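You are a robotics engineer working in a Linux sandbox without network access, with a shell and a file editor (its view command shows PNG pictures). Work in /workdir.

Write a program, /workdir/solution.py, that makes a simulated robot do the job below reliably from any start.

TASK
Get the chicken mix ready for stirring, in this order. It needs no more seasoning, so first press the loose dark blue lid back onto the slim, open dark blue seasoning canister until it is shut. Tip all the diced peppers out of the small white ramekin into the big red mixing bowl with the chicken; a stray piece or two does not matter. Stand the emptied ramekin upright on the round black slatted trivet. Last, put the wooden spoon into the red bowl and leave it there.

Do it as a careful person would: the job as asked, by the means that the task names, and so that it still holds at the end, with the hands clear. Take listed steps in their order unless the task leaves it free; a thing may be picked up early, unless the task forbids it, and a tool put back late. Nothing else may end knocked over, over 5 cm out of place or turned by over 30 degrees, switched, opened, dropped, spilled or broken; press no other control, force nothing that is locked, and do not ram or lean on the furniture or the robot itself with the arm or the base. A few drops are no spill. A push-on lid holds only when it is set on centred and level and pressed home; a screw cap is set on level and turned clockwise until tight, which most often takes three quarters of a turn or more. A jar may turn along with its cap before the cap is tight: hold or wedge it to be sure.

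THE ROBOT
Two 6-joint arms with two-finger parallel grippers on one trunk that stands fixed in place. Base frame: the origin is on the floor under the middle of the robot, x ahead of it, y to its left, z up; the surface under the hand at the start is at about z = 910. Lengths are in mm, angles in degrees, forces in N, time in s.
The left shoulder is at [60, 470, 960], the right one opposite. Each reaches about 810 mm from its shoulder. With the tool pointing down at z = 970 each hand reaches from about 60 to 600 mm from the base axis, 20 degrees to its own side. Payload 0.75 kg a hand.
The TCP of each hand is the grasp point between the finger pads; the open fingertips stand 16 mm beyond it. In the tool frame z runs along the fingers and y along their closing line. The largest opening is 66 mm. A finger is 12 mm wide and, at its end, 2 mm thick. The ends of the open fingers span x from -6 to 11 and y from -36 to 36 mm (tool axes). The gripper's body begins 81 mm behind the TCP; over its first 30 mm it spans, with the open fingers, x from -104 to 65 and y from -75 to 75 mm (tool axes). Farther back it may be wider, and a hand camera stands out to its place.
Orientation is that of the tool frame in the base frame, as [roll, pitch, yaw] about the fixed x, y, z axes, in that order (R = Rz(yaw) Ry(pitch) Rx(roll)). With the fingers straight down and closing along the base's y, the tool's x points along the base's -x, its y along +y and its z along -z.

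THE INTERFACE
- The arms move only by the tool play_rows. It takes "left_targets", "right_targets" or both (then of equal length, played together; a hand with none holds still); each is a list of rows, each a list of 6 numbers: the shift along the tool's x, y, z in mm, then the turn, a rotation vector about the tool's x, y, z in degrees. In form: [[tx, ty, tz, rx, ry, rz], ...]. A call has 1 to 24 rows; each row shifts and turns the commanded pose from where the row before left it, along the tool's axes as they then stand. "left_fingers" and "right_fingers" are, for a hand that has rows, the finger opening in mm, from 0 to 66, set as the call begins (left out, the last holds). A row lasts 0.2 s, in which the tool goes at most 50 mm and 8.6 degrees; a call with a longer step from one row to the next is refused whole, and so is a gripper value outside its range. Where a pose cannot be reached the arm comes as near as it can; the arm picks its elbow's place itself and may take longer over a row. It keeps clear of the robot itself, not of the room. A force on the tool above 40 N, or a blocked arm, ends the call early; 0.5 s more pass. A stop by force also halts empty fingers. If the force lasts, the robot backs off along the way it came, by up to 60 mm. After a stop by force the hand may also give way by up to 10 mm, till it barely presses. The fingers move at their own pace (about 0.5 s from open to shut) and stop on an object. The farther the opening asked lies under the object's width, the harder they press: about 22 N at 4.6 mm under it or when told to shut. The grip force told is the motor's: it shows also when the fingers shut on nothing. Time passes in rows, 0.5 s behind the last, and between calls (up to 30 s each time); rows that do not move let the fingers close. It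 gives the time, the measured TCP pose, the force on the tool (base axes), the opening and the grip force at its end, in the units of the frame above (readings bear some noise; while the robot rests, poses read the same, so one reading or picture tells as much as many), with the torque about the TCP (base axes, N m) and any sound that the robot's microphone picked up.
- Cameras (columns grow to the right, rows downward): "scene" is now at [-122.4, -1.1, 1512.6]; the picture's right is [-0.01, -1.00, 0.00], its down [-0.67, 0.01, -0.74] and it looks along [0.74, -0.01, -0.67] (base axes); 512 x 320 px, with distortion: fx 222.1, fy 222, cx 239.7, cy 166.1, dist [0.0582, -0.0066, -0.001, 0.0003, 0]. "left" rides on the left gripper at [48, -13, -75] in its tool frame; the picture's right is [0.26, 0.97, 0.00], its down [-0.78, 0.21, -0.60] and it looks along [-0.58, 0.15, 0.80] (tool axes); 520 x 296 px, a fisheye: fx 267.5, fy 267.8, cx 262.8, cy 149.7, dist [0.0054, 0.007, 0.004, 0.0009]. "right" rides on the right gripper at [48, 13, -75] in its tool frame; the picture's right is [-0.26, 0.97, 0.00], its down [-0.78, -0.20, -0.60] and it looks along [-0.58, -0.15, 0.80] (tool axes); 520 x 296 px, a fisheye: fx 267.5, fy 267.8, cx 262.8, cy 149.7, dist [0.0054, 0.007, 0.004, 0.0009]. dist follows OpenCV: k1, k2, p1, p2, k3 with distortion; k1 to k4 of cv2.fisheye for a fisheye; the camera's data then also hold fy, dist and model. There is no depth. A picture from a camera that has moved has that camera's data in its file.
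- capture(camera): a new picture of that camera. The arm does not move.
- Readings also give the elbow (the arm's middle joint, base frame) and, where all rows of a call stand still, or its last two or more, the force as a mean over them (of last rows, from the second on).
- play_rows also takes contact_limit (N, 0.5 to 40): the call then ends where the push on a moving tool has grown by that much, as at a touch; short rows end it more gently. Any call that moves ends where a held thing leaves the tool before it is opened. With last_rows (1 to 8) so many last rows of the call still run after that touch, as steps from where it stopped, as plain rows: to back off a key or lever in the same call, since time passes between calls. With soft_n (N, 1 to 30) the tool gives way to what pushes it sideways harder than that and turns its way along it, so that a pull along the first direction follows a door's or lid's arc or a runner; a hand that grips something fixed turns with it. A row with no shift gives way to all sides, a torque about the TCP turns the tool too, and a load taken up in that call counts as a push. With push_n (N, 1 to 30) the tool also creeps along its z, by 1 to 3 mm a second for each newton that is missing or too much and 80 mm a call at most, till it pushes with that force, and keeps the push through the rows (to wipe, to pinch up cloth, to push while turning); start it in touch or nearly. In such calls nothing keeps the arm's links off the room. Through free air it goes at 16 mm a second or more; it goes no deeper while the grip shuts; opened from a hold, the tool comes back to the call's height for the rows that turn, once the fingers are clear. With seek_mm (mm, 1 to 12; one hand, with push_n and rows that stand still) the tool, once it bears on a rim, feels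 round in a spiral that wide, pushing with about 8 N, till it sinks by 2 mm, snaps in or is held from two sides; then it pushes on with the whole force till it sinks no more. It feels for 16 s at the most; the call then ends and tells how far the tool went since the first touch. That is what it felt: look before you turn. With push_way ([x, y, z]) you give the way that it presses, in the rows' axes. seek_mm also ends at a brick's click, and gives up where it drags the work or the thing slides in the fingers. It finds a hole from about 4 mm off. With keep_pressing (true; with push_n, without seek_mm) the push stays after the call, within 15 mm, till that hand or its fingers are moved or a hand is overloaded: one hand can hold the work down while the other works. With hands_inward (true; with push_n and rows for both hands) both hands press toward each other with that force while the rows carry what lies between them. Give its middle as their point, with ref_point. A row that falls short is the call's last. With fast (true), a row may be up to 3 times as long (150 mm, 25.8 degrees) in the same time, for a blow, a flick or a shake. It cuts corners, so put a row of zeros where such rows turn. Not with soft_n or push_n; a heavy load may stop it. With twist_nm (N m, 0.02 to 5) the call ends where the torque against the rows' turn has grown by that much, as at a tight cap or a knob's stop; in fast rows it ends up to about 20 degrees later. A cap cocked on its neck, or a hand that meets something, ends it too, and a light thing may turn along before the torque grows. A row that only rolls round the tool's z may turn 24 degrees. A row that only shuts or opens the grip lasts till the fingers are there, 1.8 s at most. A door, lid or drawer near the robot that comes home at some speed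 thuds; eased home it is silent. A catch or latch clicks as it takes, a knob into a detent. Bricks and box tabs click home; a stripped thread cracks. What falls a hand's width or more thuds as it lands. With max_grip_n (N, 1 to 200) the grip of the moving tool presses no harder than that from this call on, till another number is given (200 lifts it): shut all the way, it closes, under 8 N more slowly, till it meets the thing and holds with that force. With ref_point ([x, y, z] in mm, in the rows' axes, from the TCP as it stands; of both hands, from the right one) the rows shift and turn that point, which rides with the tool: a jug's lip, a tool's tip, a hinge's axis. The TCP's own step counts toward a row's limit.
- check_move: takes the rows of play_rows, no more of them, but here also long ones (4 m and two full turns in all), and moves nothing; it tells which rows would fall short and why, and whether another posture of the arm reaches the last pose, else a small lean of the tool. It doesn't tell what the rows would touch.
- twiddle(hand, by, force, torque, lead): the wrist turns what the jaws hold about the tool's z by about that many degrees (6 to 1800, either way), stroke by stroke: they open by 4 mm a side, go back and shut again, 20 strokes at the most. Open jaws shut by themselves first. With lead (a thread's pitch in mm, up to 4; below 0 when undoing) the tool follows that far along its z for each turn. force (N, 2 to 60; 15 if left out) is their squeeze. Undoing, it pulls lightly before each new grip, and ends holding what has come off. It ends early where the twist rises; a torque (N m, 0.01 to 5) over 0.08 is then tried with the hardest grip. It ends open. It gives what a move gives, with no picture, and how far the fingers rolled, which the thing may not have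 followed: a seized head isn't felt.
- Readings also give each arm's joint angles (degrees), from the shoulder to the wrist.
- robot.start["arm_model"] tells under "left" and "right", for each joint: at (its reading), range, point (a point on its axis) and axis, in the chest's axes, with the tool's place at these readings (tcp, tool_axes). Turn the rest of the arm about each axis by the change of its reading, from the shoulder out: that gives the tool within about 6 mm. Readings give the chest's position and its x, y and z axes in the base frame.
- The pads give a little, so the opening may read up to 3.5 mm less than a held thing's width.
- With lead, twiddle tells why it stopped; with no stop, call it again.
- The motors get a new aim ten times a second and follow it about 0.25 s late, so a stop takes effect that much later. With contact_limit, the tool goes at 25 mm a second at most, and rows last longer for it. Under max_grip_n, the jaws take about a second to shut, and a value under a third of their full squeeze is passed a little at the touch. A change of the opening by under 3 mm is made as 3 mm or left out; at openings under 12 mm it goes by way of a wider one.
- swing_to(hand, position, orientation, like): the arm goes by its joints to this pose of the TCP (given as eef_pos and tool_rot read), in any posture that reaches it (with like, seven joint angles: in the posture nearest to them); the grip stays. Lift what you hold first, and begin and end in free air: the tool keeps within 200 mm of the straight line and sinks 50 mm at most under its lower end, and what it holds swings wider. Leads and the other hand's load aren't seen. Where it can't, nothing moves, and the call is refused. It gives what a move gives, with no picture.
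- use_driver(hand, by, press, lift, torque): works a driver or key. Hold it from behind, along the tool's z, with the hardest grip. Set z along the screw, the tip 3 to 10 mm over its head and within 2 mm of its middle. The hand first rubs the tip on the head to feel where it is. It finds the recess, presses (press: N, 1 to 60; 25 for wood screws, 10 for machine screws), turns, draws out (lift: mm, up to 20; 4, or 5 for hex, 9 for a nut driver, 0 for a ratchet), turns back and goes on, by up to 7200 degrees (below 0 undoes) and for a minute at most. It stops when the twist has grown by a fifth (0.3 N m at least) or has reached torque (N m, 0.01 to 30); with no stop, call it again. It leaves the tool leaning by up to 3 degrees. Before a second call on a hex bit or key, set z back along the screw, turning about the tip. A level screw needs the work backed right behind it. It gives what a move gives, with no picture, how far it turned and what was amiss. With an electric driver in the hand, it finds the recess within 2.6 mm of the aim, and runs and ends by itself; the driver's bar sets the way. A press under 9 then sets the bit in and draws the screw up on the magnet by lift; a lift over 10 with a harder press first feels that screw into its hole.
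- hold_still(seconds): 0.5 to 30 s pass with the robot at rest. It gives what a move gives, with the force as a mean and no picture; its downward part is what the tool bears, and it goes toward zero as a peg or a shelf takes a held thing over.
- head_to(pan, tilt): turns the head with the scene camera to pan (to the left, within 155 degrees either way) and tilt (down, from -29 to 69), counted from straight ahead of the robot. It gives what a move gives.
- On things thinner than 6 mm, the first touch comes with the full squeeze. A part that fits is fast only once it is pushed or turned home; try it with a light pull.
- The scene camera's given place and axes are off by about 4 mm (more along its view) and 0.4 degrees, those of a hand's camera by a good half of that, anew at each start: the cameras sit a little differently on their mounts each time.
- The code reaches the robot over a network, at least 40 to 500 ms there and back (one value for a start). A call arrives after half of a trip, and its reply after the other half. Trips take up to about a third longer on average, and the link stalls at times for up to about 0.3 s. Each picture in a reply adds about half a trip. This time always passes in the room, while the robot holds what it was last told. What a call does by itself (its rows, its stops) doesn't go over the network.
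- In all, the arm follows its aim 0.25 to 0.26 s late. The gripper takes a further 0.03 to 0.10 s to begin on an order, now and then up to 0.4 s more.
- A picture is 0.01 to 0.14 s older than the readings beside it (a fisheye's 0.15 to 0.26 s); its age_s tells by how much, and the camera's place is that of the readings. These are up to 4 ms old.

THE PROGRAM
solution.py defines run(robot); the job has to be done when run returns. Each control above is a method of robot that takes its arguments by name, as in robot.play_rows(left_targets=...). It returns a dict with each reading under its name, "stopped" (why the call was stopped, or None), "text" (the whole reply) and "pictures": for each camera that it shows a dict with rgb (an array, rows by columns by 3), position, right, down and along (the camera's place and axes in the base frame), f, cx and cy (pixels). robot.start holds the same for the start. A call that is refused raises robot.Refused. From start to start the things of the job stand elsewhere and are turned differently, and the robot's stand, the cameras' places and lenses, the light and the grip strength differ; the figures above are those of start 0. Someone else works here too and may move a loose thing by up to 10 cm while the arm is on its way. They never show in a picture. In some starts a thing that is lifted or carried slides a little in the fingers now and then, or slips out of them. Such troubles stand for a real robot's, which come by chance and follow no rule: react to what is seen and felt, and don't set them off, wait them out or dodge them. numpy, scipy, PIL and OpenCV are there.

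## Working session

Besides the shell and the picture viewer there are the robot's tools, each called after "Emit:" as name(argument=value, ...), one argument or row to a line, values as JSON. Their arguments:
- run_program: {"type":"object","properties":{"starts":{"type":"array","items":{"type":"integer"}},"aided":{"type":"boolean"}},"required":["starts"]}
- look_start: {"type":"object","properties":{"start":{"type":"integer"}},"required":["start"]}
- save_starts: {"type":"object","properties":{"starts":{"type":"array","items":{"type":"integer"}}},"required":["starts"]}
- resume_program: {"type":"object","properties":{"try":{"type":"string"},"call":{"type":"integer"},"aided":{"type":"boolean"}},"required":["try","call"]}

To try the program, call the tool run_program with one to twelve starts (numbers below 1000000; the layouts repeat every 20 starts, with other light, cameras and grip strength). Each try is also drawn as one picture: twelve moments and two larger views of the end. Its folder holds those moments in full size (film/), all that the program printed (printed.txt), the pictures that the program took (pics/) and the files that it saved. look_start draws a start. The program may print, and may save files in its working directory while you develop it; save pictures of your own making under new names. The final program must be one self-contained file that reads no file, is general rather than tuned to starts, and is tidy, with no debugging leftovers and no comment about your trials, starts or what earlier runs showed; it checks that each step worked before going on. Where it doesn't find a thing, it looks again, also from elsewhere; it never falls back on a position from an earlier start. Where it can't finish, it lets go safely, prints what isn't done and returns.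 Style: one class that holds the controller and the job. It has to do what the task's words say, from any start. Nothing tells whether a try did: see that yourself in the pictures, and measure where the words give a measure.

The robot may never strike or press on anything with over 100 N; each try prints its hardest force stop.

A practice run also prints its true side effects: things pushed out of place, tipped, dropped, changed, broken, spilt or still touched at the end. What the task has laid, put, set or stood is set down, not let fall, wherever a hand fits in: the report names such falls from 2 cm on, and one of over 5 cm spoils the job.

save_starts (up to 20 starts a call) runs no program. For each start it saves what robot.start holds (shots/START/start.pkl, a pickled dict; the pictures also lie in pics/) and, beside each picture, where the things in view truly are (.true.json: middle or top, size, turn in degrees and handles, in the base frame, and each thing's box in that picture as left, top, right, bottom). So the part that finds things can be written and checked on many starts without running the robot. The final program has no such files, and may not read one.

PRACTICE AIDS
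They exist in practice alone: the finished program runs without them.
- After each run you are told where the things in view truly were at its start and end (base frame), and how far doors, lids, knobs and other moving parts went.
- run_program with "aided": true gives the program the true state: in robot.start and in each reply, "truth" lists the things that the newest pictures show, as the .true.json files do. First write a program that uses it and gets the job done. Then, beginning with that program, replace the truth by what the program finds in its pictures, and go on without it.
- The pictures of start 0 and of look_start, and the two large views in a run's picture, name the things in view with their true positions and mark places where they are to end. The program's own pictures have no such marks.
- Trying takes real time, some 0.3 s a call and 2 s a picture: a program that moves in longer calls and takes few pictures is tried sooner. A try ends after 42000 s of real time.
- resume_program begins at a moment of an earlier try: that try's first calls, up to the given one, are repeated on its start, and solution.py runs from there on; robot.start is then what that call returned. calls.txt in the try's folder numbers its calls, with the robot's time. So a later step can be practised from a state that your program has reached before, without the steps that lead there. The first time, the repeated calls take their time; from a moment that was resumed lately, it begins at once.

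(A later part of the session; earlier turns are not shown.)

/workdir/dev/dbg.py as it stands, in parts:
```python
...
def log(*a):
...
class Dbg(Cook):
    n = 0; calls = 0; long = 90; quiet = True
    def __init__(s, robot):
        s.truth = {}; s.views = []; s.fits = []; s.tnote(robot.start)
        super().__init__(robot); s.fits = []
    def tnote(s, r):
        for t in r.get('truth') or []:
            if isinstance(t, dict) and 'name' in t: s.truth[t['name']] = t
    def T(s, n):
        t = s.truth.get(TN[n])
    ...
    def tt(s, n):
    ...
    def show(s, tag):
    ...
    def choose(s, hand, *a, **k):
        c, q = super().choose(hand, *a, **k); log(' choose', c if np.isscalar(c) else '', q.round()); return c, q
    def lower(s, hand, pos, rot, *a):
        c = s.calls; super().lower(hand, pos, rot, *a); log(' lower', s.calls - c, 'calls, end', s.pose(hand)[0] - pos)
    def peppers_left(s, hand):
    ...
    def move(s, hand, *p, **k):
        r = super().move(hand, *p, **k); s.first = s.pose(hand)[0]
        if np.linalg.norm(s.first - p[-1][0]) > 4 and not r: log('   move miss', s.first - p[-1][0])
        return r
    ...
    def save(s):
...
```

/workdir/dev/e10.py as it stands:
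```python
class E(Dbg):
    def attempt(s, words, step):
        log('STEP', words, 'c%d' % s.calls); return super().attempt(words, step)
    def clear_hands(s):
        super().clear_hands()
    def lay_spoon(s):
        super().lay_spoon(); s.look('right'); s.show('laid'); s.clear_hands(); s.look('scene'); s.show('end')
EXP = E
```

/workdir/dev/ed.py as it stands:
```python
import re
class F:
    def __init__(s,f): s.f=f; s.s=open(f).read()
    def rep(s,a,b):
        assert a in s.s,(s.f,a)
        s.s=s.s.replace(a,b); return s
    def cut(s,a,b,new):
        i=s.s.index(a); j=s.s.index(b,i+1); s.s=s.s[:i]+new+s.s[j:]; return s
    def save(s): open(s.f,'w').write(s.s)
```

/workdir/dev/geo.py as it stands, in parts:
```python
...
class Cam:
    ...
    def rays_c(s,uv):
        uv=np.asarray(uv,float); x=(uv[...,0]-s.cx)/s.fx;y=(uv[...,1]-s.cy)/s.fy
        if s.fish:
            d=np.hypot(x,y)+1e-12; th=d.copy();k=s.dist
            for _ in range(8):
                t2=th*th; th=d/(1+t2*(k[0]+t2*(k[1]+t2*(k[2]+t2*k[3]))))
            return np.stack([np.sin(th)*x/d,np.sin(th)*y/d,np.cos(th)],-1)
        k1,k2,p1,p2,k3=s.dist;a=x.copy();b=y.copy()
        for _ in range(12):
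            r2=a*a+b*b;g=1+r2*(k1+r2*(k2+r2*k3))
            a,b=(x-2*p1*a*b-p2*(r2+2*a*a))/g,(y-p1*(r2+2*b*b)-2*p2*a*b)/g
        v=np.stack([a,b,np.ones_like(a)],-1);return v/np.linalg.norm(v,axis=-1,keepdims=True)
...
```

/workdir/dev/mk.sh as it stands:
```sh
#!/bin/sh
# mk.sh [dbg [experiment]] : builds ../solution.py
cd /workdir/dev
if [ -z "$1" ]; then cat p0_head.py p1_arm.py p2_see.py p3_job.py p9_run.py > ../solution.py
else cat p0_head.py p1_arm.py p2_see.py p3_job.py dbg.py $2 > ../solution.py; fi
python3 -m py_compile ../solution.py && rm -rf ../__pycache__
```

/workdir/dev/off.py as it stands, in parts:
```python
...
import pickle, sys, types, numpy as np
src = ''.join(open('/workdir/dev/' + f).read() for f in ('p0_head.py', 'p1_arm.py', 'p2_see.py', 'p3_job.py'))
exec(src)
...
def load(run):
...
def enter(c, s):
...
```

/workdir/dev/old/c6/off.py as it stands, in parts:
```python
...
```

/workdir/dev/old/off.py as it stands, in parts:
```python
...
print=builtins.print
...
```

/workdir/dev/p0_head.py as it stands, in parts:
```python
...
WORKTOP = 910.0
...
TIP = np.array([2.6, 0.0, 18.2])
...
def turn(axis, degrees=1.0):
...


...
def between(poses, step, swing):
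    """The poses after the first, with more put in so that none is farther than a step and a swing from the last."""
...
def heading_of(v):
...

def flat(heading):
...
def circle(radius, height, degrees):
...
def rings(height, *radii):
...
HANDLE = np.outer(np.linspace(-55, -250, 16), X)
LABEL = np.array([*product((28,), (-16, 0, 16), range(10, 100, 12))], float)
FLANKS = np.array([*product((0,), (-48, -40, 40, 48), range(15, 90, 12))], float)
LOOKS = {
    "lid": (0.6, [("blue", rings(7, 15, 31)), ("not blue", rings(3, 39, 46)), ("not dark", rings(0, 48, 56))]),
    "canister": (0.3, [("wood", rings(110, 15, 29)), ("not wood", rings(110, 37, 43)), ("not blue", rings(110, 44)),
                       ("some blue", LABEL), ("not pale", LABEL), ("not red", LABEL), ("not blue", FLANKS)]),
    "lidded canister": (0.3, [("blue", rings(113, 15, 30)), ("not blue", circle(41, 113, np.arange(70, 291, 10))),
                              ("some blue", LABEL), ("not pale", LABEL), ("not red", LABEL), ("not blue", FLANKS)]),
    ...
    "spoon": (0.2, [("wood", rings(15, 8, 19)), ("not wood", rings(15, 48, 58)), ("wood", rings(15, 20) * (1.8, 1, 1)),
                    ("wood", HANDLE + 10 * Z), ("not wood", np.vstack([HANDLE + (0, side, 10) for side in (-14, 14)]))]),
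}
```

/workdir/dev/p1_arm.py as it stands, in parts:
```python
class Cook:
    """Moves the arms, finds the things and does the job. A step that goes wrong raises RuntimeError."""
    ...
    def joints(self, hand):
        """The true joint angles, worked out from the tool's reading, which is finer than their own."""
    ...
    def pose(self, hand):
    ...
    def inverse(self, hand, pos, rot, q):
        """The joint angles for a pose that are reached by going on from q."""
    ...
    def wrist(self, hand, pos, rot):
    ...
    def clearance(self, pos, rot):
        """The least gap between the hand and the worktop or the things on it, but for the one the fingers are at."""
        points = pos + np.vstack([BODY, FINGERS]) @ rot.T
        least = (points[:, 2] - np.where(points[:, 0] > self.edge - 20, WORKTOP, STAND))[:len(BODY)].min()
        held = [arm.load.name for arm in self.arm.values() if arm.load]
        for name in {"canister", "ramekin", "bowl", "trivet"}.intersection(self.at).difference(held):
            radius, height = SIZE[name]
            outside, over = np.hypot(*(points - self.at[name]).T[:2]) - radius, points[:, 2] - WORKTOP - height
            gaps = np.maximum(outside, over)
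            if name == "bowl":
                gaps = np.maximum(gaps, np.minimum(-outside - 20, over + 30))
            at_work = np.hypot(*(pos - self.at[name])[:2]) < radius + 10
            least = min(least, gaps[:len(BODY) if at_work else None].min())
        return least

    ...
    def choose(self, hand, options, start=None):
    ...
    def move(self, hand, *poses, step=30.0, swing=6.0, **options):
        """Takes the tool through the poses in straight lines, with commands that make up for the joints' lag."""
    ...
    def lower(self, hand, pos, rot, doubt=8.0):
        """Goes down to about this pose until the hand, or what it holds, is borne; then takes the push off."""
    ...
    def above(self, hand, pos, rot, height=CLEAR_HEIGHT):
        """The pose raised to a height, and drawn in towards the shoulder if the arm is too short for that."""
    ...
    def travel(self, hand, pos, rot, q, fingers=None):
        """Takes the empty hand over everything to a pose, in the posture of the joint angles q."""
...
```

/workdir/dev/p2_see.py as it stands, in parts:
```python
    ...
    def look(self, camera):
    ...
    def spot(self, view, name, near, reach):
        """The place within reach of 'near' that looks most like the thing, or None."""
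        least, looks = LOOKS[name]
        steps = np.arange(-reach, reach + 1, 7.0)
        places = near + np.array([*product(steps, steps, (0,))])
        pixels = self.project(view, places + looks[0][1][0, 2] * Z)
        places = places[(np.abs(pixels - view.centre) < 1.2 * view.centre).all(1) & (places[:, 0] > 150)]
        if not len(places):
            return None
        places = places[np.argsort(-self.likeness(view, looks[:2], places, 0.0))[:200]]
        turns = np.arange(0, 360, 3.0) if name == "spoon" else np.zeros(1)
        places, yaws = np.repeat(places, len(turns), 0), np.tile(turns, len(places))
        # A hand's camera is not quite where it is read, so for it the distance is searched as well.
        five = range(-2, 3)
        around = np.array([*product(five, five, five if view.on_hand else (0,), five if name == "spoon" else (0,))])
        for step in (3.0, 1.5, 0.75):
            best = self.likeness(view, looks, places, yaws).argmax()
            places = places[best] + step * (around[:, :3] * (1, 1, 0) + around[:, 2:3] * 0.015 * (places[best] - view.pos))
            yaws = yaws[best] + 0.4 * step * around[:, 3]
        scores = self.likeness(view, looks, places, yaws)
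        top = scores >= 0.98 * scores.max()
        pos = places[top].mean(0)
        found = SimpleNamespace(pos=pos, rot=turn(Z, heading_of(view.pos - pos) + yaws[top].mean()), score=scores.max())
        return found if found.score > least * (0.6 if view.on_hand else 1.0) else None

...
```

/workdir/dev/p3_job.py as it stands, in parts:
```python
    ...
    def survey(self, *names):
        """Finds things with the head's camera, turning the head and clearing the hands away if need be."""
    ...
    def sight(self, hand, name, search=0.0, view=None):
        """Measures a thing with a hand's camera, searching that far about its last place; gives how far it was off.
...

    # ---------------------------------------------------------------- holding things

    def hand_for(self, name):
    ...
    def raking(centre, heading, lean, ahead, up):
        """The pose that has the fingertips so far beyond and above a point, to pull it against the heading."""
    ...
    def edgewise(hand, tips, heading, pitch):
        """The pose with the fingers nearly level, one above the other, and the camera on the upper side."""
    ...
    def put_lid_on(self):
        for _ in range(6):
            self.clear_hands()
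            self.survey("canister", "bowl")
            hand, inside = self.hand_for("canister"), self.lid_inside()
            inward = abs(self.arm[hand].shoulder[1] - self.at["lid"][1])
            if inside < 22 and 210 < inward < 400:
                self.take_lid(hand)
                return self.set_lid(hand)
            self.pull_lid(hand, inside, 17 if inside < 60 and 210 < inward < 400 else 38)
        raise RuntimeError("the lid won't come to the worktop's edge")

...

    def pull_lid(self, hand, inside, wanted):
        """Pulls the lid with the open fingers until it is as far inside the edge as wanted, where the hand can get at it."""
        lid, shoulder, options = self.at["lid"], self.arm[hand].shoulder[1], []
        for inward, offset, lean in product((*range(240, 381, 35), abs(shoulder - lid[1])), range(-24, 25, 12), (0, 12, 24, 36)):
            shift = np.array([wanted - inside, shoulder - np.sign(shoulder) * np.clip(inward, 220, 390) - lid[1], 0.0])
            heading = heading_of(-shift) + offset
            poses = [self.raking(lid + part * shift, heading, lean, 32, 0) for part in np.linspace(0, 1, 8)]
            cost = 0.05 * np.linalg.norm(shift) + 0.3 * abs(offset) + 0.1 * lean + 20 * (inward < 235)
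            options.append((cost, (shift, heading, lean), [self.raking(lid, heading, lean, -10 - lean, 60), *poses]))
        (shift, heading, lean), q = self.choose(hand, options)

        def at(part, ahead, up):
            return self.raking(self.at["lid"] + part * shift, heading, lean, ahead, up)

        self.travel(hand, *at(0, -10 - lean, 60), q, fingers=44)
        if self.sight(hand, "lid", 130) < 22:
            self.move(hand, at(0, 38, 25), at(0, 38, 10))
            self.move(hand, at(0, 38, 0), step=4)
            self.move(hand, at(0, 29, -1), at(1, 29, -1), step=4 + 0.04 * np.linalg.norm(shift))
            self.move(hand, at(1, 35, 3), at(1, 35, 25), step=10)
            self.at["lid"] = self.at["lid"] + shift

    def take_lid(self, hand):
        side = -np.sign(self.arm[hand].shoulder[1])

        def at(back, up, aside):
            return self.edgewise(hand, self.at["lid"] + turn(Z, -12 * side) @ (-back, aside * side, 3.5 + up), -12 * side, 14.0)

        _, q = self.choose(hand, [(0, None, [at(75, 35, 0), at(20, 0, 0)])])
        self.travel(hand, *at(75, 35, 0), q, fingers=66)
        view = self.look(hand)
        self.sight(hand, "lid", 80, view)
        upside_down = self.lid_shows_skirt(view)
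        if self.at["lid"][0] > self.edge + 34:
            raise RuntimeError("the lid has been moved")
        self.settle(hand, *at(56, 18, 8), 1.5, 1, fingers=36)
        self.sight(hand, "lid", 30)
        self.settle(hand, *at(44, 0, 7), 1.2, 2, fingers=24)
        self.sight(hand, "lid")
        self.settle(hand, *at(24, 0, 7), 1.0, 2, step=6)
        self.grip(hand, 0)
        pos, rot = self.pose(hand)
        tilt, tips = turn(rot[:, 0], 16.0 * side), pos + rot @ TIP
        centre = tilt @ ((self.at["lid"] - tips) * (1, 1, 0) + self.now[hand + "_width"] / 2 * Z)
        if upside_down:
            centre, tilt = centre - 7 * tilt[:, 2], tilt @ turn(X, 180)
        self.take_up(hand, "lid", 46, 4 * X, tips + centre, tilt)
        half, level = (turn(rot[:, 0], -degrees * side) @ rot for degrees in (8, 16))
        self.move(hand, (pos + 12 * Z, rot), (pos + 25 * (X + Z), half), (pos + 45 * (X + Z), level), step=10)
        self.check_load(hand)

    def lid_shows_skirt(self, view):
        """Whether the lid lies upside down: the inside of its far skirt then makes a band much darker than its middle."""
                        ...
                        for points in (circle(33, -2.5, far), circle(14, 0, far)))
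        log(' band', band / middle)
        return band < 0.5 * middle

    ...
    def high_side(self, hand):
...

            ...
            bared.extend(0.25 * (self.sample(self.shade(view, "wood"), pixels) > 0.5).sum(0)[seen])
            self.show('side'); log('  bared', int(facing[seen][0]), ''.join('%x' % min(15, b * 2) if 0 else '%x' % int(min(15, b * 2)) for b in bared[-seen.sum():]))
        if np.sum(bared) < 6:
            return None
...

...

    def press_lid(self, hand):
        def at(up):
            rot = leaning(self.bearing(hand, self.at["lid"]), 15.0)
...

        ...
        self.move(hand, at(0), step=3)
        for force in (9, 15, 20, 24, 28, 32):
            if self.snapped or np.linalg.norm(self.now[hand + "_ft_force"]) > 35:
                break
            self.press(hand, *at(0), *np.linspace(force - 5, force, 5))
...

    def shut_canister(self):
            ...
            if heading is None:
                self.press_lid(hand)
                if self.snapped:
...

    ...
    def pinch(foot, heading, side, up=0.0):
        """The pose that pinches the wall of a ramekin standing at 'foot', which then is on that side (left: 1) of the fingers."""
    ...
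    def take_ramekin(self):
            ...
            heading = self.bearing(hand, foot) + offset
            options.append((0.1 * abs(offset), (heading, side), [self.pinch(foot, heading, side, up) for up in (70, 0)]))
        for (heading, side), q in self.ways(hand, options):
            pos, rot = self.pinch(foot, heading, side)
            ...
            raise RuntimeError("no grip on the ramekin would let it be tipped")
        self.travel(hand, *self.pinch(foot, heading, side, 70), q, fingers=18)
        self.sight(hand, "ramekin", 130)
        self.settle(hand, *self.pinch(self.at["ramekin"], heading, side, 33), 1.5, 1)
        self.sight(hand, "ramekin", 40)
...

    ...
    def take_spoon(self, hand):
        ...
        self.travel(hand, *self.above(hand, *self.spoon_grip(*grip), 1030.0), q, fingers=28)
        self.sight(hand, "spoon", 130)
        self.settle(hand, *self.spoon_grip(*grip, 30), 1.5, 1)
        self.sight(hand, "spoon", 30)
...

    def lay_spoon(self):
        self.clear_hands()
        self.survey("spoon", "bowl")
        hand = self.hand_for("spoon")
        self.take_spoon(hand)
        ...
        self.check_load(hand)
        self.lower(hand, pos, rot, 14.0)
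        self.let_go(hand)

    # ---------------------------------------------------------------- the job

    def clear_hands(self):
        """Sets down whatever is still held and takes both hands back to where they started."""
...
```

View /workdir/dev/m.png

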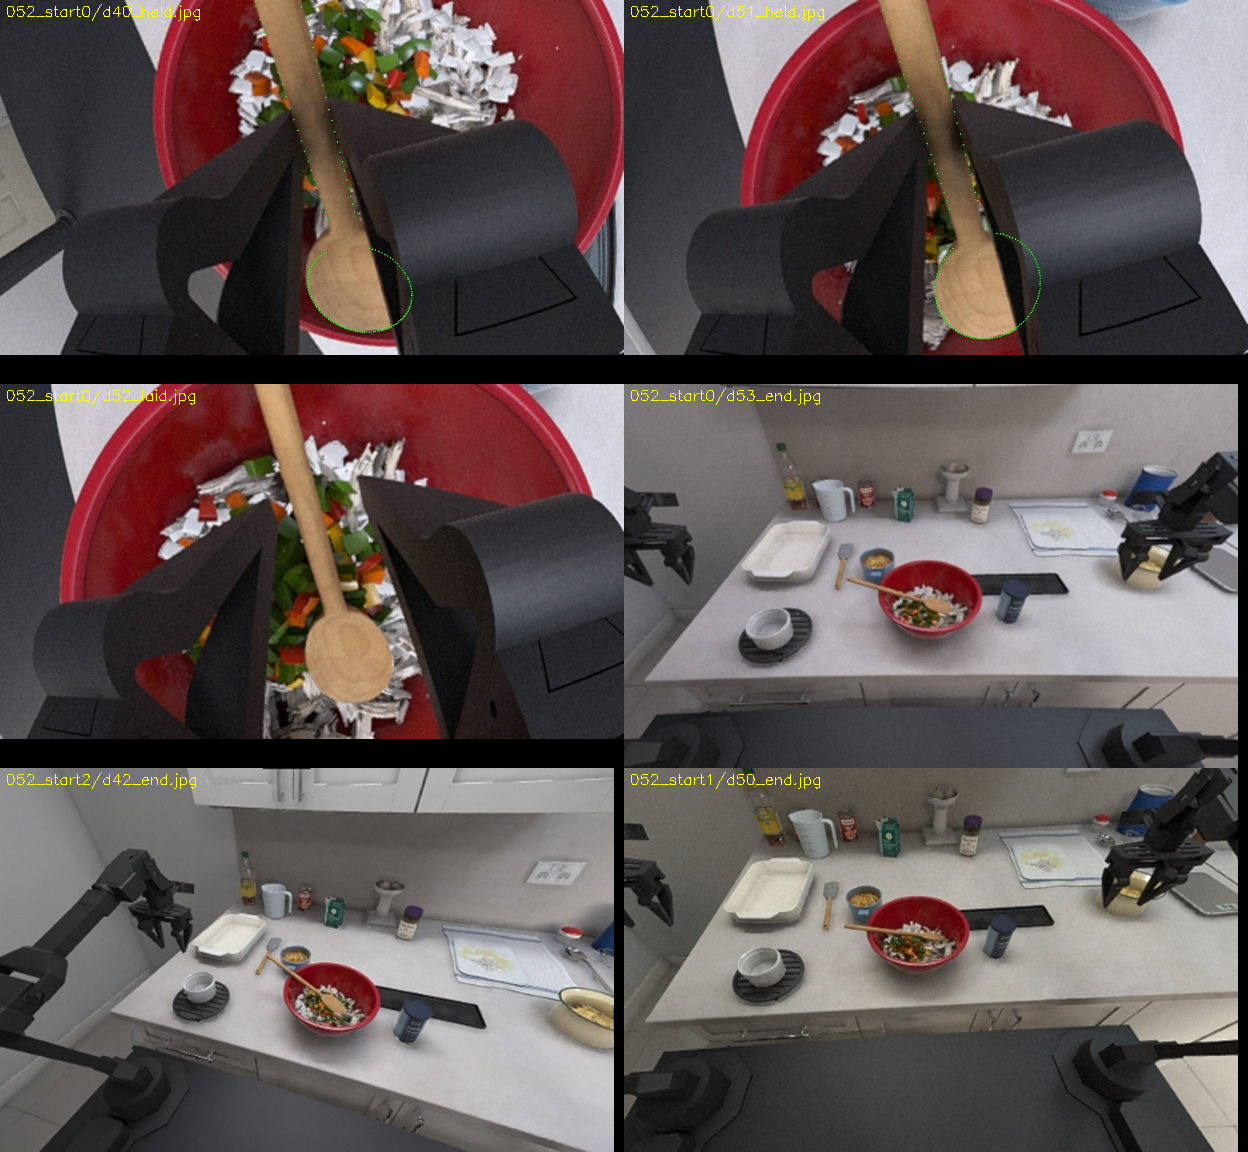

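```bash
cd /workdir/dev; sed -n '1,32p' ../runs/052_start16/log.txt | cut -c1-200; cat > t16.py <<'EOF'
exec(open('off.py').read())
c,V=load('052_start16')
i=[k for k,s in enumerate(V) if s.arms['right'][1]][0]
enter(c,V[i]); c.edge=272
hand='right'
load_=c.arm[hand].load; pos,start=c.pose(hand); q0=c.joints(hand)
print(pos,q0,c.at)
def at(heading,back,up):
    rot = c.edgewise(hand, 0.0, heading, 5.0)[1]
    rot = turn(np.degrees(np.cross(rot @ load_.rot[:, 2], Z))) @ rot
    short = 35.0 + back - flat(heading) @ rot @ (load_.pos - TIP)
    return c.at["canister"] + (110 + up) * Z - short * flat(heading) - rot @ load_.pos, rot
high=(pos + 10 * X) * (1, 1, 0) + (WORKTOP + 150) * Z
for h in (0,10,-10):
    poses=[(high,start),at(h,20,65),at(h,0,7),at(h,30,7)]
    print(h,[round(np.linalg.norm(c.wrist(hand,*p))) for p in poses],[round(c.clearance(*p)) for p in poses])
    q=q0
    for p in between([(pos,start),*poses],50,25):
        q=c.inverse(hand,*p,q); print('   ',p[0],q)
EOF
python3 t16.py
```

```text
STEP shut the canister c0
survey c1 canister [ 465. -287.] [15. -7.] bowl [452.6 -50.5] [ 2.6 -0.5]
survey c2 lid [ 399.8 -385.5] [ 9.8 -5.5]
 inside 123.6 true 120.0 [ 401.6 -386.8  910. ] score 0.92 match 1.00
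 choose  [ 14.   0. 104.   0.  76.  99.]
 travel      c4 t=5 pos [ 401.2 -384.2  989.3] lead [ 0.6  1.  -1.2] F [ 2.  -0.5  6.8] w 44.1 g 0.1 q [ 14   0 103   0  76  99]
 sight v2 lid [ 386.7 -384.3  909.1] err [-3.3 -4.3 -1.4] off [-0.6  0.  -0.5  0.1  2.4  0. ] score 1.00 match 1.00/2
   move miss [ 2.4 -4.7  1.8]
 travel      c12 t=18 pos [ 301.4 -470.5 1158.2] lead [1.2 1.9 3.1] F [12.3  1.4  7.1] w 66.1 g 0.0 q [  0 -19  91   0 109   0]
survey c13 canister [ 463.7 -287.2] [13.7 -7.2] bowl [452.7 -50.6] [ 2.7 -0.6]
survey c14 lid [ 311.3 -234.4] [ 6.3 -3.4]
 inside 37.5 true 35.0 [ 313.5 -235.4  910. ] score 0.90 match 1.00
 choose  [ 72.  -8. 121. -39.  70. 101.]
 travel      c16 t=23 pos [ 263.5 -221.   990.6] lead [-1.6  8.2 -4.6] F [0.2 1.7 7.8] w 44.1 g 0.0 q [ 72  -8 120 -38  71 101]
 sight v5 lid [ 304.9 -231.2  909.8] err [-0.1 -0.2 -0.7] off [-1.3  0.  -0.5  0.5  2.7 -0.8] score 0.99 match 1.00/3
   move miss [ 3.  -0.5  3.8]
   move miss [ 1.1  0.6 -5.2]
 travel      c24 t=34 pos [ 300.4 -470.5 1157.5] lead [4.7 3.6 8.3] F [ 2.7 -0.4 -9. ] w 66.1 g 0.1 q [  0 -19  91   0 109   0]
survey c25 canister [ 464.7 -286.7] [14.7 -6.7] bowl [452.8 -50.7] [ 2.8 -0.7]
survey c26 lid [ 289.9 -229.3] [ 5.9 -3.3]
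 inside 15.7 true 14.0 [ 291.7 -229.9  910. ] score 0.84 match 1.00
 choose  [  99.   12.  131.  -65.   91. -124.]
 travel      c28 t=39 pos [ 200.9 -213.2  954.4] lead [-7.2  7.1 -9.8] F [0.7 2.3 5.7] w 66.1 g 0.0 q [  99   12  131  -65   91 -124]
 sight v8 lid [ 283.9 -225.3  909.6] err [-0.1  0.7 -0.9] off [-1.8 -0.2 -0.2  0.6  2.5 -1.5] score 0.52 match 1.00/2
 band 0.8000212
 upside down False
 sight v9 lid [ 284.8 -226.2  910.6] err [ 0.8 -0.2  0.1] off [-2.1 -0.3 -0.2  0.6  2.4 -1.7] score 0.61 match 1.00/1
 sight v10 lid [ 284.5 -226.2  910.5] err [ 0.5 -0.2 -0. ] off [-2.1 -0.3 -0.2  0.6  2.4 -1.7] score 0.00 match 1.00/1
 grip 0      c37 t=47 pos [ 245.9 -213.   920.4] lead [-9.9 11.2 -2.9] F [-3.2  9.6  0. ] w 7.6 g 33.0 q [  91   18  133  -72   84 -119]
 load v11 lid [-4.8 -0.9 41.9] tilt [ 4.9 -2.4] at [ 330.9 -226.3  965. ] w 5.7 g 33.0 match 0.79/10 | true lid [330.0, -224.0, 960.0] tilt 6 yaw -81.0 canister [450.0, -280.0, 965.0] tilt 0 yaw -90.0
PRINT could not shut the canister: the right hand has no way to get there
   move miss [-0.6  1.4  5. ]
[ 290.9 -213.   964.3] [  83.2   20.   131.9  -86.6   94.3 -118. ] {'canister': array([ 464.7, -286.7,  910. ]), 'bowl': array([452.8, -50.7, 910. ]), 'lid': array([ 284.5, -226.2,  910.5])}
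0 [315, 256, 248, 231] [72, 25, 5, 33]
    [ 295.9 -213.  1012.2] [  82.2   11.4  131.   -88.1   94.2 -127.5]
    [ 300.9 -213.  1060. ] [  81.3    4.   128.5  -89.5   93.8 -137.5]
    [ 331.1 -235.9 1066.8] [  74.3   -1.8  134.3  -96.9   85.8 -137. ]
    [ 361.3 -258.8 1073.6] [  65.5   -7.   138.6 -105.7   76.4 -135.9]
    [ 391.5 -281.7 1080.4] [  54.9  -11.1  141.3 -116.2   65.6 -133.1]
    [ 401.5 -281.7 1051.4] [  52.9   -5.1  142.5 -120.6   67.8 -125.5]
    [ 411.5 -281.7 1022.4] [  51.     1.5  143.  -124.6   70.6 -118.5]
    [ 381.5 -281.7 1022.4] [  57.    -1.1  146.5 -119.4   74.  -119.6]
10 [315, 225, 218, 195] [72, 25, 5, 33]
    [ 295.9 -213.  1012.2] [  82.2   11.4  131.   -88.1   94.2 -127.5]
    [ 300.9 -213.  1060. ] [  81.3    4.   128.5  -89.5   93.8 -137.5]
    [ 331.2 -240.2 1066.8] [  73.6   -4.4  137.4  -99.8   82.9 -136.1]
    [ 361.5 -267.3 1073.6] [  62.1  -12.2  144.  -113.3   69.3 -133.1]
    [ 391.7 -294.5 1080.4] [  46.1  -18.   147.6 -133.    53.4 -124.2]
    [ 401.6 -292.8 1051.4] [  44.4  -10.8  148.7 -138.6   58.5 -116.2]
    [ 411.4 -291.  1022.4] [  42.9   -3.1  149.  -143.    64.1 -109.6]
    [ 381.9 -296.2 1022.4] [  47.9   -7.   153.7 -138.1   66.5 -111.4]
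-10 [315, 295, 285, 274] [72, 25, 5, 33]
    [ 295.9 -213.  1012.2] [  82.2   11.4  131.   -88.1   94.2 -127.5]
    [ 300.9 -213.  1060. ] [  81.3    4.   128.5  -89.5   93.8 -137.5]
    [ 331.7 -231.7 1066.8] [  74.7    0.8  131.   -94.4   88.4 -137.9]
    [ 362.6 -250.4 1073.6] [  67.4   -1.8  132.6  -99.6   82.5 -138.2]
    [ 393.5 -269.1 1080.4] [  59.8   -3.6  133.1 -105.    76.1 -138.1]
    [ 403.3 -270.8 1051.4] [  57.8    1.4  134.4 -107.9   76.5 -131.4]
    [ 413.2 -272.6 1022.4] [  55.9    6.9  135.1 -110.8   77.4 -125. ]
    [ 383.6 -267.4 1022.4] [  61.8    5.4  137.4 -106.1   81.  -125.4]
```

```bash
cd /workdir; grep -E "LID|STOP|PRINT|STEP|press|TEXT|bared" runs/052_start1/log.txt | cut -c1-200; grep -E "LID|STOP|PRINT|STEP|press|TEXT" runs/052_start0/log.txt runs/052_start2/log.txt | cut -c1-220
```

```text
STEP shut the canister c0
LID down v15 c56 err [ 3.8 -7.8] match 0.68 score 0.99 lid-can -13,2,57 t10 high 351 can 400,-280
LID down v16 c73 err [ 1.4 -7.3] match 0.98 score 0.82 lid-can 2,-1,57 t5 high 153 can 403,-283
  bared -194 aa9887765531000000000
  bared 86 6788999998899aaa99988
LID high 135.0
LID down v19 c95 err [ 2.4 -8.3] match 1.00 score 0.95 lid-can -2,1,57 t5 high 333 can 401,-282
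  bared -194 000000000000000000000
  bared 85 000000000000000000000
LID high None
 press 9     c111 t=193 pos [ 400.2 -290.5 1042.2] lead [-9.6  7.  -8.5] F [12.4  5.4 21.7] w 0.0 g 20.9 q [ 28  -5 100   0  69   0]
 press 15    c112 t=195 pos [ 399.  -291.  1042.2] lead [-11.2   6.  -15.4] F [10.3  6.9 27.2] w 0.0 g 20.6 q [ 28  -5 101   0  69   0]
 press 20    c113 t=197 pos [ 397.2 -292.1 1042.5] lead [-11.9   6.  -21.2] F [ 7.8  3.5 29. ] w 0.0 g 20.4 q [ 28  -5 101   0  70   0]
   STOP 114 play_rows stopped in row 3 (right hand): the force on the tool passed its limit at 40 N (the reading
PRINT could not shut the canister: stopped in row 3 (right hand): the force on the tool passed its limit at 40 N (the readings are from after the stop); the commanded pose is now the measured one
LID down v24 c122 err [ 2.5 -7.9] match 1.00 score 1.00 lid-can -2,1,57 t5 high 333 can 400,-282
  bared -194 000000000000000000000
  bared 85 000000000000000000000
LID high None
   TEXT 138 ['heard: snap']
 press 9     c138 t=235 pos [ 399.1 -289.6 1039.8] lead [-9.4  6.4 -6.1] F [ 9.1  5.8 16.1] w 0.0 g 23.1 q [ 28  -5 101   0  69   0]
STEP tip the peppers into the bowl c139
STEP stand the ramekin on the trivet c168
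STEP put the spoon into the bowl c185
PRINT done
runs/052_start0/log.txt:STEP shut the canister c0
runs/052_start0/log.txt:LID down v15 c53 err [-3.  -1.7] match 0.67 score 0.97 lid-can -12,2,57 t10 high 351 can 400,-280
runs/052_start0/log.txt:LID down v16 c70 err [-3.1 -1.9] match 0.99 score 0.86 lid-can 0,0,55 t0 high 180 can 407,-282
runs/052_start0/log.txt:LID high None
runs/052_start0/log.txt: press 9     c86 t=140 pos [ 400.9 -285.4 1041. ] lead [-1.   2.4 -9.2] F [ 4.5  3.4 16.2] w 0.0 g 16.3 q [ 28  -4 100   0  70   0]
runs/052_start0/log.txt:   TEXT 87 ['heard: snap']
runs/052_start0/log.txt: press 15    c87 t=142 pos [ 400.5 -285.6 1040.4] lead [ -3.4   1.2 -15.6] F [10.2  6.9 25.5] w 0.0 g 16.5 q [ 28  -4 100   0  70   0]
runs/052_start0/log.txt:STEP tip the peppers into the bowl c88
runs/052_start0/log.txt:STEP stand the ramekin on the trivet c116
runs/052_start0/log.txt:STEP put the spoon into the bowl c131
runs/052_start0/log.txt:   STOP 159 play_rows stopped in row 2 (right hand): the force on the tool passed its limit at 40 N (the reading
runs/052_start0/log.txt:PRINT could not put the spoon into the bowl: stopped in row 2 (right hand): the force on the tool passed its limit at 40 N (the readings are from after the stop); the commanded pose is now the mea
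runs/052_start0/log.txt:   STOP 183 play_rows stopped in row 5 (right hand): the held thing left the tool; the commanded pose is now the
runs/052_start0/log.txt:PRINT could not put the spoon into the bowl: stopped in row 5 (right hand): the held thing left the tool; the commanded pose is now the measured one
runs/052_start0/log.txt:PRINT done
runs/052_start2/log.txt:STEP shut the canister c0
runs/052_start2/log.txt:LID down v15 c51 err [ 8.8 -2.6] match 0.60 score 0.98 lid-can -13,-1,57 t10 high 4 can 400,-180
runs/052_start2/log.txt:LID down v16 c67 err [ 5.5 -4.3] match 0.67 score 0.83 lid-can 0,0,55 t0 high 180 can 402,-179
runs/052_start2/log.txt:LID high None
runs/052_start2/log.txt: press 9     c81 t=128 pos [ 405.4 -185.3 1039.4] lead [-8.5  0.2 -8.2] F [ 5.4  3.6 14.5] w 0.0 g 26.1 q [39  7 86  0 72  0]
runs/052_start2/log.txt:   TEXT 82 ['heard: snap']
runs/052_start2/log.txt: press 15    c82 t=130 pos [ 404.6 -185.6 1039.2] lead [-10.   -1.3 -15.9] F [ 6.2  4.3 21.5] w 0.0 g 25.3 q [40  7 86  0 73  0]
runs/052_start2/log.txt:STEP tip the peppers into the bowl c83
runs/052_start2/log.txt:STEP stand the ramekin on the trivet c111
runs/052_start2/log.txt:STEP put the spoon into the bowl c129
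runs/052_start2/log.txt:PRINT done
```

```bash
cd /workdir/dev; mkdir -p old/c8; cp p*.py dbg.py old/c8/; python3 - <<'EOF'
from ed import *
F('p1_arm.py').rep('''            at_work = np.hypot(*(pos - self.at[name])[:2]) < radius + 10
''','''            at_work = held or np.hypot(*(pos - self.at[name])[:2]) < radius + 10
''').rep('''"""The least gap between the hand and the worktop or the things on it, but for the one the fingers are at."""''',
'''"""The least gap between the hand and the worktop or the things on it; fingers that are at work don't count."""''').save()

F('p3_job.py').rep('''    # ---------------------------------------------------------------- holding things
''','''    def find(self, hand, name):
        """Sights a thing on arriving over it, looking again from higher up and either side if need be."""
        pos, rot = self.pose(hand)
        for aside in (45, -45):
            try:
                return self.sight(hand, name, 130)
            except RuntimeError:
                self.move(hand, self.above(hand, pos + aside * rot[:, 1], rot, pos[2] + 40))
        return self.sight(hand, name, 130)

    # ---------------------------------------------------------------- holding things
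''').cut('''    def pull_lid(''','''    def take_lid(''','''    def lid_room(self, a, b):
        """The least gap between the lid and the canister or the bowl's foot, on the way from a to b."""
        way = np.linspace(a, b, 15)
        return min(np.hypot(*(way - self.at[name]).T[:2]).min() - apart for name, apart in (("canister", 67), ("bowl", 110)))

    def lid_shifts(self, hand, forward):
        """The free ways for the lid, with their costs: to the edge where the hand can get at it, or round what is in the way."""
        lid, shoulder = self.at["lid"], self.arm[hand].shoulder[1]
        places = [(20 * (inward < 235), np.array([lid[0] + forward, shoulder - np.sign(shoulder) * inward, lid[2]]))
                  for inward in (*range(240, 381, 35), np.clip(abs(shoulder - lid[1]), 220, 390))]
        goal = places[0][1]
        for place in lid + circle(80, 0, np.arange(90, 271, 30)):
            if place[0] > goal[0]:
                places.append((120 + 0.1 * np.linalg.norm(goal - place) + 2 * max(40 - self.lid_room(place, goal), 0), place))
        return [(cost + 0.05 * np.linalg.norm(place - lid), place - lid) for cost, place in places
                if self.lid_room(lid, place) > min(self.lid_room(lid, lid) - 2, 12)]

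    def pull_lid(self, hand, forward):
        """Pulls the lid on with the open fingers hooked behind it or, where there is no room for that, with the shut ones on it."""
        def options(hook, offsets):
            for (cost, shift), offset, lean in product(self.lid_shifts(hand, forward), offsets, (0, 12, 24, 36)):
                lid, heading = self.at["lid"], heading_of(-shift) + offset
                poses = [self.raking(lid + part * shift, heading, lean, 32 * hook, 0) for part in np.linspace(0, 1, 8)]
                cost += 0.3 * abs(offset) + 0.1 * lean + 70 * (1 - hook)
                yield cost, (hook, shift, heading, lean), [self.raking(lid, heading, lean, -10 - lean, 60), *poses]

        def at(part, ahead, up):
            return self.raking(self.at["lid"] + part * shift, heading, lean, ahead * hook, up)

        (hook, shift, heading, lean), q = self.choose(hand, [*options(1, range(-24, 25, 12)), *options(0, range(-120, 121, 30))])
        self.travel(hand, *self.raking(self.at["lid"], heading, lean, -10 - lean, 60), q, fingers=44)
        if self.find(hand, "lid") < 22:
            self.move(hand, at(0, 38, 25), at(0, 38, 10), fingers=44 * hook)
            self.move(hand, at(0, 38, 0), step=4)
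            self.move(hand, at(0, 29, -1), at(1, 29, -1), step=4 + 0.04 * np.linalg.norm(shift))
            self.move(hand, at(1, 35, 3), at(1, 35, 25), step=10)
            self.at["lid"] = self.at["lid"] + shift

''').rep('''            self.pull_lid(hand, inside, 17 if inside < 60 and 210 < inward < 400 else 38)
''','''            self.pull_lid(hand, (17 if inside < 60 and 210 < inward < 400 else 38) - inside)
''').rep('''        for _ in range(6):
            self.clear_hands()
            self.survey("canister", "bowl")''','''        for _ in range(8):
            self.clear_hands()
            self.survey("canister", "bowl")''').rep('''        log(' band', band / middle)
''','').cut('''            self.show('side');''','''        if np.sum(bared)''','').rep('''    def press_lid(self, hand):
''','''    def press_lid(self, hand, most):
        """Presses on the lid's middle, ever harder up to that force, until it snaps home."""
''').rep('''        for force in (9, 15, 20, 24, 28, 32):
            if self.snapped or np.linalg.norm(self.now[hand + "_ft_force"]) > 35:
''','''        for force in (9, 15, 20, 23, 26, 29, 32):
            if self.snapped or force > most or np.linalg.norm(self.now[hand + "_ft_force"]) > 35:
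''').rep('''        for _ in range(6):
            if self.snapped:
                return
''','''        for most in (20, 32, 32, 32, 32, 32):
            if self.snapped:
                return
''').rep('self.press_lid(hand)','self.press_lid(hand, most)').rep('''            options.append((0.1 * abs(offset), (heading, side), [self.pinch(foot, heading, side, up) for up in (70, 0)]))
''','''            poses = [self.pinch(foot - 55 * flat(heading), heading, side, 70), self.pinch(foot, heading, side)]
            options.append((0.1 * abs(offset), (heading, side), poses))
''').rep('''        self.travel(hand, *self.pinch(foot, heading, side, 70), q, fingers=18)
        self.sight(hand, "ramekin", 130)
''','''        self.travel(hand, *self.pinch(foot - 55 * flat(heading), heading, side, 70), q, fingers=18)
        self.find(hand, "ramekin")
''').rep('''        self.sight(hand, "spoon", 130)
''','''        self.find(hand, "spoon")
''').save()
F('dbg.py').rep('''        c = s.calls; super().lower(hand, pos, rot, *a); log(' lower', s.calls - c, 'calls, end', s.pose(hand)[0] - pos)''',
'''        c = s.calls; s.trace = []
        try: super().lower(hand, pos, rot, *a)
        finally: log(' lower', s.calls - c, 'calls, end', s.pose(hand)[0] - pos, ' '.join('%.0f/%.1f/%.0f' % (w - pos[2], z - w, f) for w, z, f in s.trace))''').rep('''s.first = s.pose(hand)[0]
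''','''s.first = s.pose(hand)[0]; s.trace.append((p[-1][0][2], s.first[2], s.now[hand + '_ft_force'][2]))
''').rep("n = 0; calls = 0;","n = 0; calls = 0; trace = [];").rep("log(' choose', c if np.isscalar(c) else '', q.round())","log(' choose', c if np.isscalar(c) or len(c) == 4 else '', q.round())").save()
EOF
cat > t8.py <<'EOF'
exec(open('off.py').read())
import time
c,V=load('052_start8')
enter(c,V[-1]); c.edge=224
print(c.at)
class Done(Exception): pass
def ch(hand,o,start=None):
    t=time.time(); r=Cook.choose(c,hand,o,start); print('  ',r, '%.1f s'%(time.time()-t), len(o)); raise Done
c.choose=ch
for lid in [(350,-226),(345,-375),(335,-280),(345,-320),(400,-350),(450,-340),(410,-205),(450,-220),(330,-150),(300,-500),(300,-600),(260,-50),(450,-450),(300,50)]:
    c.at['lid']=np.array([*lid,910.]); c.at['canister']=np.array([404,-280,910.])
    print(lid)
    try: c.pull_lid('right',38-(lid[0]-224))
    except Done: pass
    except RuntimeError as e: print('  ',e)
EOF
python3 t8.py
```

```text
{'canister': array([ 411. , -276.1,  910. ]), 'bowl': array([401.9, -42.6, 910. ]), 'lid': array([ 350.1, -225.9,  910. ]), 'lidded canister': array([ 412.1, -275.8,  910. ])}
(350, -226)
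   ((0, array([-88.,  31.,   0.]), np.float64(10.594029245998822), 36), array([ 59.6, -17. , 129.2, -36.3,  48.5,  68.9])) 0.2 s 560
(345, -375)
   ((1, array([-83., 125.,   0.]), np.float64(-80.41583952440702), 0), array([ 18.9,  -9.1, 114.2,   0. ,  75. ,  99.3])) 0.2 s 672
(335, -280)
   ((1, array([-73.,  50.,   0.]), np.float64(-22.40847225202863), 24), array([ 54.3, -10.6, 118.8, -25.2,  68. ,  85.5])) 0.2 s 672
(345, -320)
   ((0, array([-83.,  90.,   0.]), np.float64(12.682937614128676), 36), array([ 43. , -34.4, 142. , -25.6,  43.3,  44.5])) 0.2 s 616
(400, -350)
   ((1, array([-40. , -69.3,   0. ]), np.float64(83.99999999999996), 36), array([  -8.3,   -2.3,  114.1,   37.7,   73.8, -105.1])) 0.1 s 224
(450, -340)
   ((1, array([  0., -80.,   0.]), np.float64(114.0), 36), array([  -2.9,   21.7,   81. ,   31.7,   94.7, -119.3])) 0.1 s 168
(410, -205)
   the right hand has no way to get there
(450, -220)
   the right hand has no way to get there
(330, -150)
   ((0, array([-68., -80.,   0.]), np.float64(49.635463426902646), 36), array([ 50. , -16.3, 128.6,  -0.4,  31.7,   0.5])) 0.2 s 448
(300, -500)
   ((1, array([-38., 270.,   0.]), np.float64(-81.98876838714398), 0), array([ -6.5, -20.5, 124.8,   0. ,  75.7,  75.4])) 0.2 s 448
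(300, -600)
   ((1, array([-38., 370.,   0.]), np.float64(-84.13612798923107), 0), array([-28. , -14.7, 119.6,   0. ,  75.1,  56.1])) 0.1 s 448
(260, -50)
   ((0, array([  2., -30.,   0.]), np.float64(3.814074834290352), 24), array([ 78.4,  13.5,  89.1, -24.3,  72.2,  81. ])) 0.1 s 336
(450, -450)
   ((0, array([-188.,  200.,    0.]), np.float64(13.228530259965922), 24), array([ -1.4, -12.7, 120.8,   7.8,  48.8, -18.6])) 0.2 s 448
(300, 50)
   the right hand has no way to get there
```

```bash
cd /workdir/dev; python3 - <<'EOF'
from ed import *
F('p0_head.py').rep('''LABEL = np.array''','''RAISED = HANDLE[:12] @ turn(Y, 18.0).T + 62 * Z
LABEL = np.array''').rep('''for side in (-14, 14)]))]),
}''','''for side in (-14, 14)]))]),
    "spoon in the bowl": (0.3, [("wood", rings(62, 8)), ("wood", rings(62, 17)), ("wood", RAISED),
                                ("not wood", np.vstack([RAISED + side * Y for side in (-16, 16)]))]),
}''').save()
F('p2_see.py').rep('''np.arange(0, 360, 3.0) if name == "spoon" else''','''np.arange(0, 360, 3.0) if "spoon" in name else''').rep('''five if name == "spoon" else (0,))''','''five if "spoon" in name else (0,))''').save()
EOF
cat > t_inb.py <<'EOF'
exec(open('off.py').read())
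LOOKS["spoon in the bowl"]=(0.0,LOOKS["spoon in the bowl"][1])
for r in sys.argv[1:]:
    c,V=load(r)
    sc=[(i,s) for i,s in enumerate(V) if s.cam=='scene']
    for i,s in sc[-6:]:
        f=c.spot(s.view,'spoon in the bowl',s.at['bowl'],84)
        print(r,i,f and ('%.2f'%f.score, f.pos-s.at['bowl'], round(heading_of(f.rot[:,0]))), s.truth['wooden spoon']['centre'])
EOF
python3 t_inb.py 052_start0 052_start1 052_start2
```

```text
052_start0 39 ('0.65', array([ 51.6, -67. ,   0. ]), -105) [389.0, 3.0, 1085.0]
052_start0 41 ('0.23', array([-24.2,  56.1,   0. ]), 30) [541.0, -342.0, 922.0]
052_start0 44 ('0.23', array([-24.1,  56. ,   0. ]), 30) [541.0, -343.0, 922.0]
052_start0 49 ('0.22', array([-20.7,  64.5,   0. ]), 48) [542.0, -341.0, 1068.0]
052_start0 50 ('0.71', array([ 69.9, -38.8,   0. ]), -100) [393.0, 27.0, 1087.0]
052_start0 53 ('0.88', array([ 6. , -6.6,  0. ]), -96) [397.0, 25.0, 1008.0]
052_start1 37 ('0.28', array([-29.6,  46.6,   0. ]), 55) [537.0, -345.0, 922.0]
052_start1 38 ('0.29', array([-42. ,  -9.5,   0. ]), -88) [537.0, -345.0, 922.0]
052_start1 41 ('0.29', array([-39.7,  -8.9,   0. ]), -87) [537.0, -345.0, 922.0]
052_start1 46 ('0.29', array([-38.2,  -8.7,   0. ]), -86) [536.0, -343.0, 1073.0]
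052_start1 47 ('0.60', array([ 58.8, -40.3,   0. ]), -99) [379.0, 21.0, 1088.0]
052_start1 50 ('0.59', array([ 13.8, -50.6,   0. ]), -85) [404.0, 0.0, 998.0]
052_start2 29 ('0.31', array([-0.5, 21.5,  0. ]), 20) [537.0, -245.0, 922.0]
052_start2 30 ('0.31', array([13.5, 40.4,  0. ]), 37) [537.0, -245.0, 922.0]
052_start2 33 ('0.31', array([13.7, 41.4,  0. ]), 37) [537.0, -245.0, 922.0]
052_start2 38 ('0.31', array([13. , 40.6,  0. ]), 37) [531.0, -245.0, 1073.0]
052_start2 39 ('0.61', array([ 36.2, -65.1,   0. ]), -114) [395.0, 102.0, 1092.0]
052_start2 42 ('0.82', array([32.6, 20.2,  0. ]), -106) [421.0, 134.0, 1014.0]
```

```bash
cd /workdir/dev; python3 - <<'EOF'
from ed import *
F('p0_head.py').rep('''("wood", rings(62, 17)), ("wood", RAISED),
                                ("not wood",''','''("wood", rings(62, 17)), *(("wood", part) for part in np.split(RAISED, 3)),
                                ("not wood",''').save()
EOF
python3 t_inb.py 052_start0 052_start1 052_start2
```

```text
052_start0 39 ('0.65', array([ 58.8, -55.6,   0. ]), -105) [389.0, 3.0, 1085.0]
052_start0 41 ('0.01', array([35.2, 21.3,  0. ]), 11) [541.0, -342.0, 922.0]
052_start0 44 ('0.01', array([34.8, 21.5,  0. ]), 12) [541.0, -343.0, 922.0]
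052_start0 49 ('0.01', array([34.7, 21.3,  0. ]), 11) [542.0, -341.0, 1068.0]
052_start0 50 ('0.66', array([ 67.1, -40.6,   0. ]), -100) [393.0, 27.0, 1087.0]
052_start0 53 ('0.88', array([ 6. , -6.5,  0. ]), -96) [397.0, 25.0, 1008.0]
052_start1 37 ('0.03', array([28.5, 46.5,  0. ]), 19) [537.0, -345.0, 922.0]
052_start1 38 ('0.03', array([27.1, 46.9,  0. ]), 14) [537.0, -345.0, 922.0]
052_start1 41 ('0.03', array([26.9, 46.4,  0. ]), 17) [537.0, -345.0, 922.0]
052_start1 46 ('0.03', array([ 29.5, -18. ,   0. ]), -20) [536.0, -343.0, 1073.0]
052_start1 47 ('0.59', array([ 58.5, -41. ,   0. ]), -99) [379.0, 21.0, 1088.0]
052_start1 50 ('0.59', array([ 13.8, -50.6,   0. ]), -85) [404.0, 0.0, 998.0]
052_start2 29 ('0.05', array([22.9, 40.7,  0. ]), 33) [537.0, -245.0, 922.0]
052_start2 30 ('0.13', array([25.4, 55.5,  0. ]), 37) [537.0, -245.0, 922.0]
052_start2 33 ('0.12', array([25. , 55.3,  0. ]), 37) [537.0, -245.0, 922.0]
052_start2 38 ('0.13', array([25.4, 54.5,  0. ]), 37) [531.0, -245.0, 1073.0]
052_start2 39 ('0.54', array([ 46.1, -54.5,   0. ]), -113) [395.0, 102.0, 1092.0]
052_start2 42 ('0.82', array([32.4, 20.3,  0. ]), -106) [421.0, 134.0, 1014.0]
```

```bash
cd /workdir/dev; python3 - <<'EOF'
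from ed import *
F('p3_job.py').rep('''    def lay_spoon(self):
        self.clear_hands()
        self.survey("spoon", "bowl")
''','''    def spoon_is_in(self):
        self.clear_hands()
        view = self.survey("bowl")
        return self.spot(view, "spoon in the bowl", self.at["bowl"], 84) is not None

    def lay_spoon(self):
        if self.spoon_is_in():
            return
        self.survey("spoon")
''').rep('''        self.lower(hand, pos, rot, 14.0)
        self.let_go(hand)
''','''        self.lower(hand, pos, rot, 14.0)
        self.let_go(hand)
        if not self.spoon_is_in():
            raise RuntimeError("the spoon doesn't lie in the bowl")
''').save()
open('e10.py','w').write('''class E(Dbg):
    def attempt(s, words, step):
        log('STEP', words, 'c%d' % s.calls); return super().attempt(words, step)
    def spoon_is_in(s):
        r = super().spoon_is_in(); s.fits = []; s.show('end'); log('SPOON in', r, '%.2f' % s.score, s.tt('spoon')); return r
    def let_go(s, hand):
        n = s.arm[hand].load.name; s.look(hand); a = s.tt(n); super().let_go(hand); s.look(hand); s.show('letgo'); log('LETGO', a, '->', s.tt(n))
EXP = E
''')
EOF
./mk.sh dbg e10.py
```

```text
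(no output)
```

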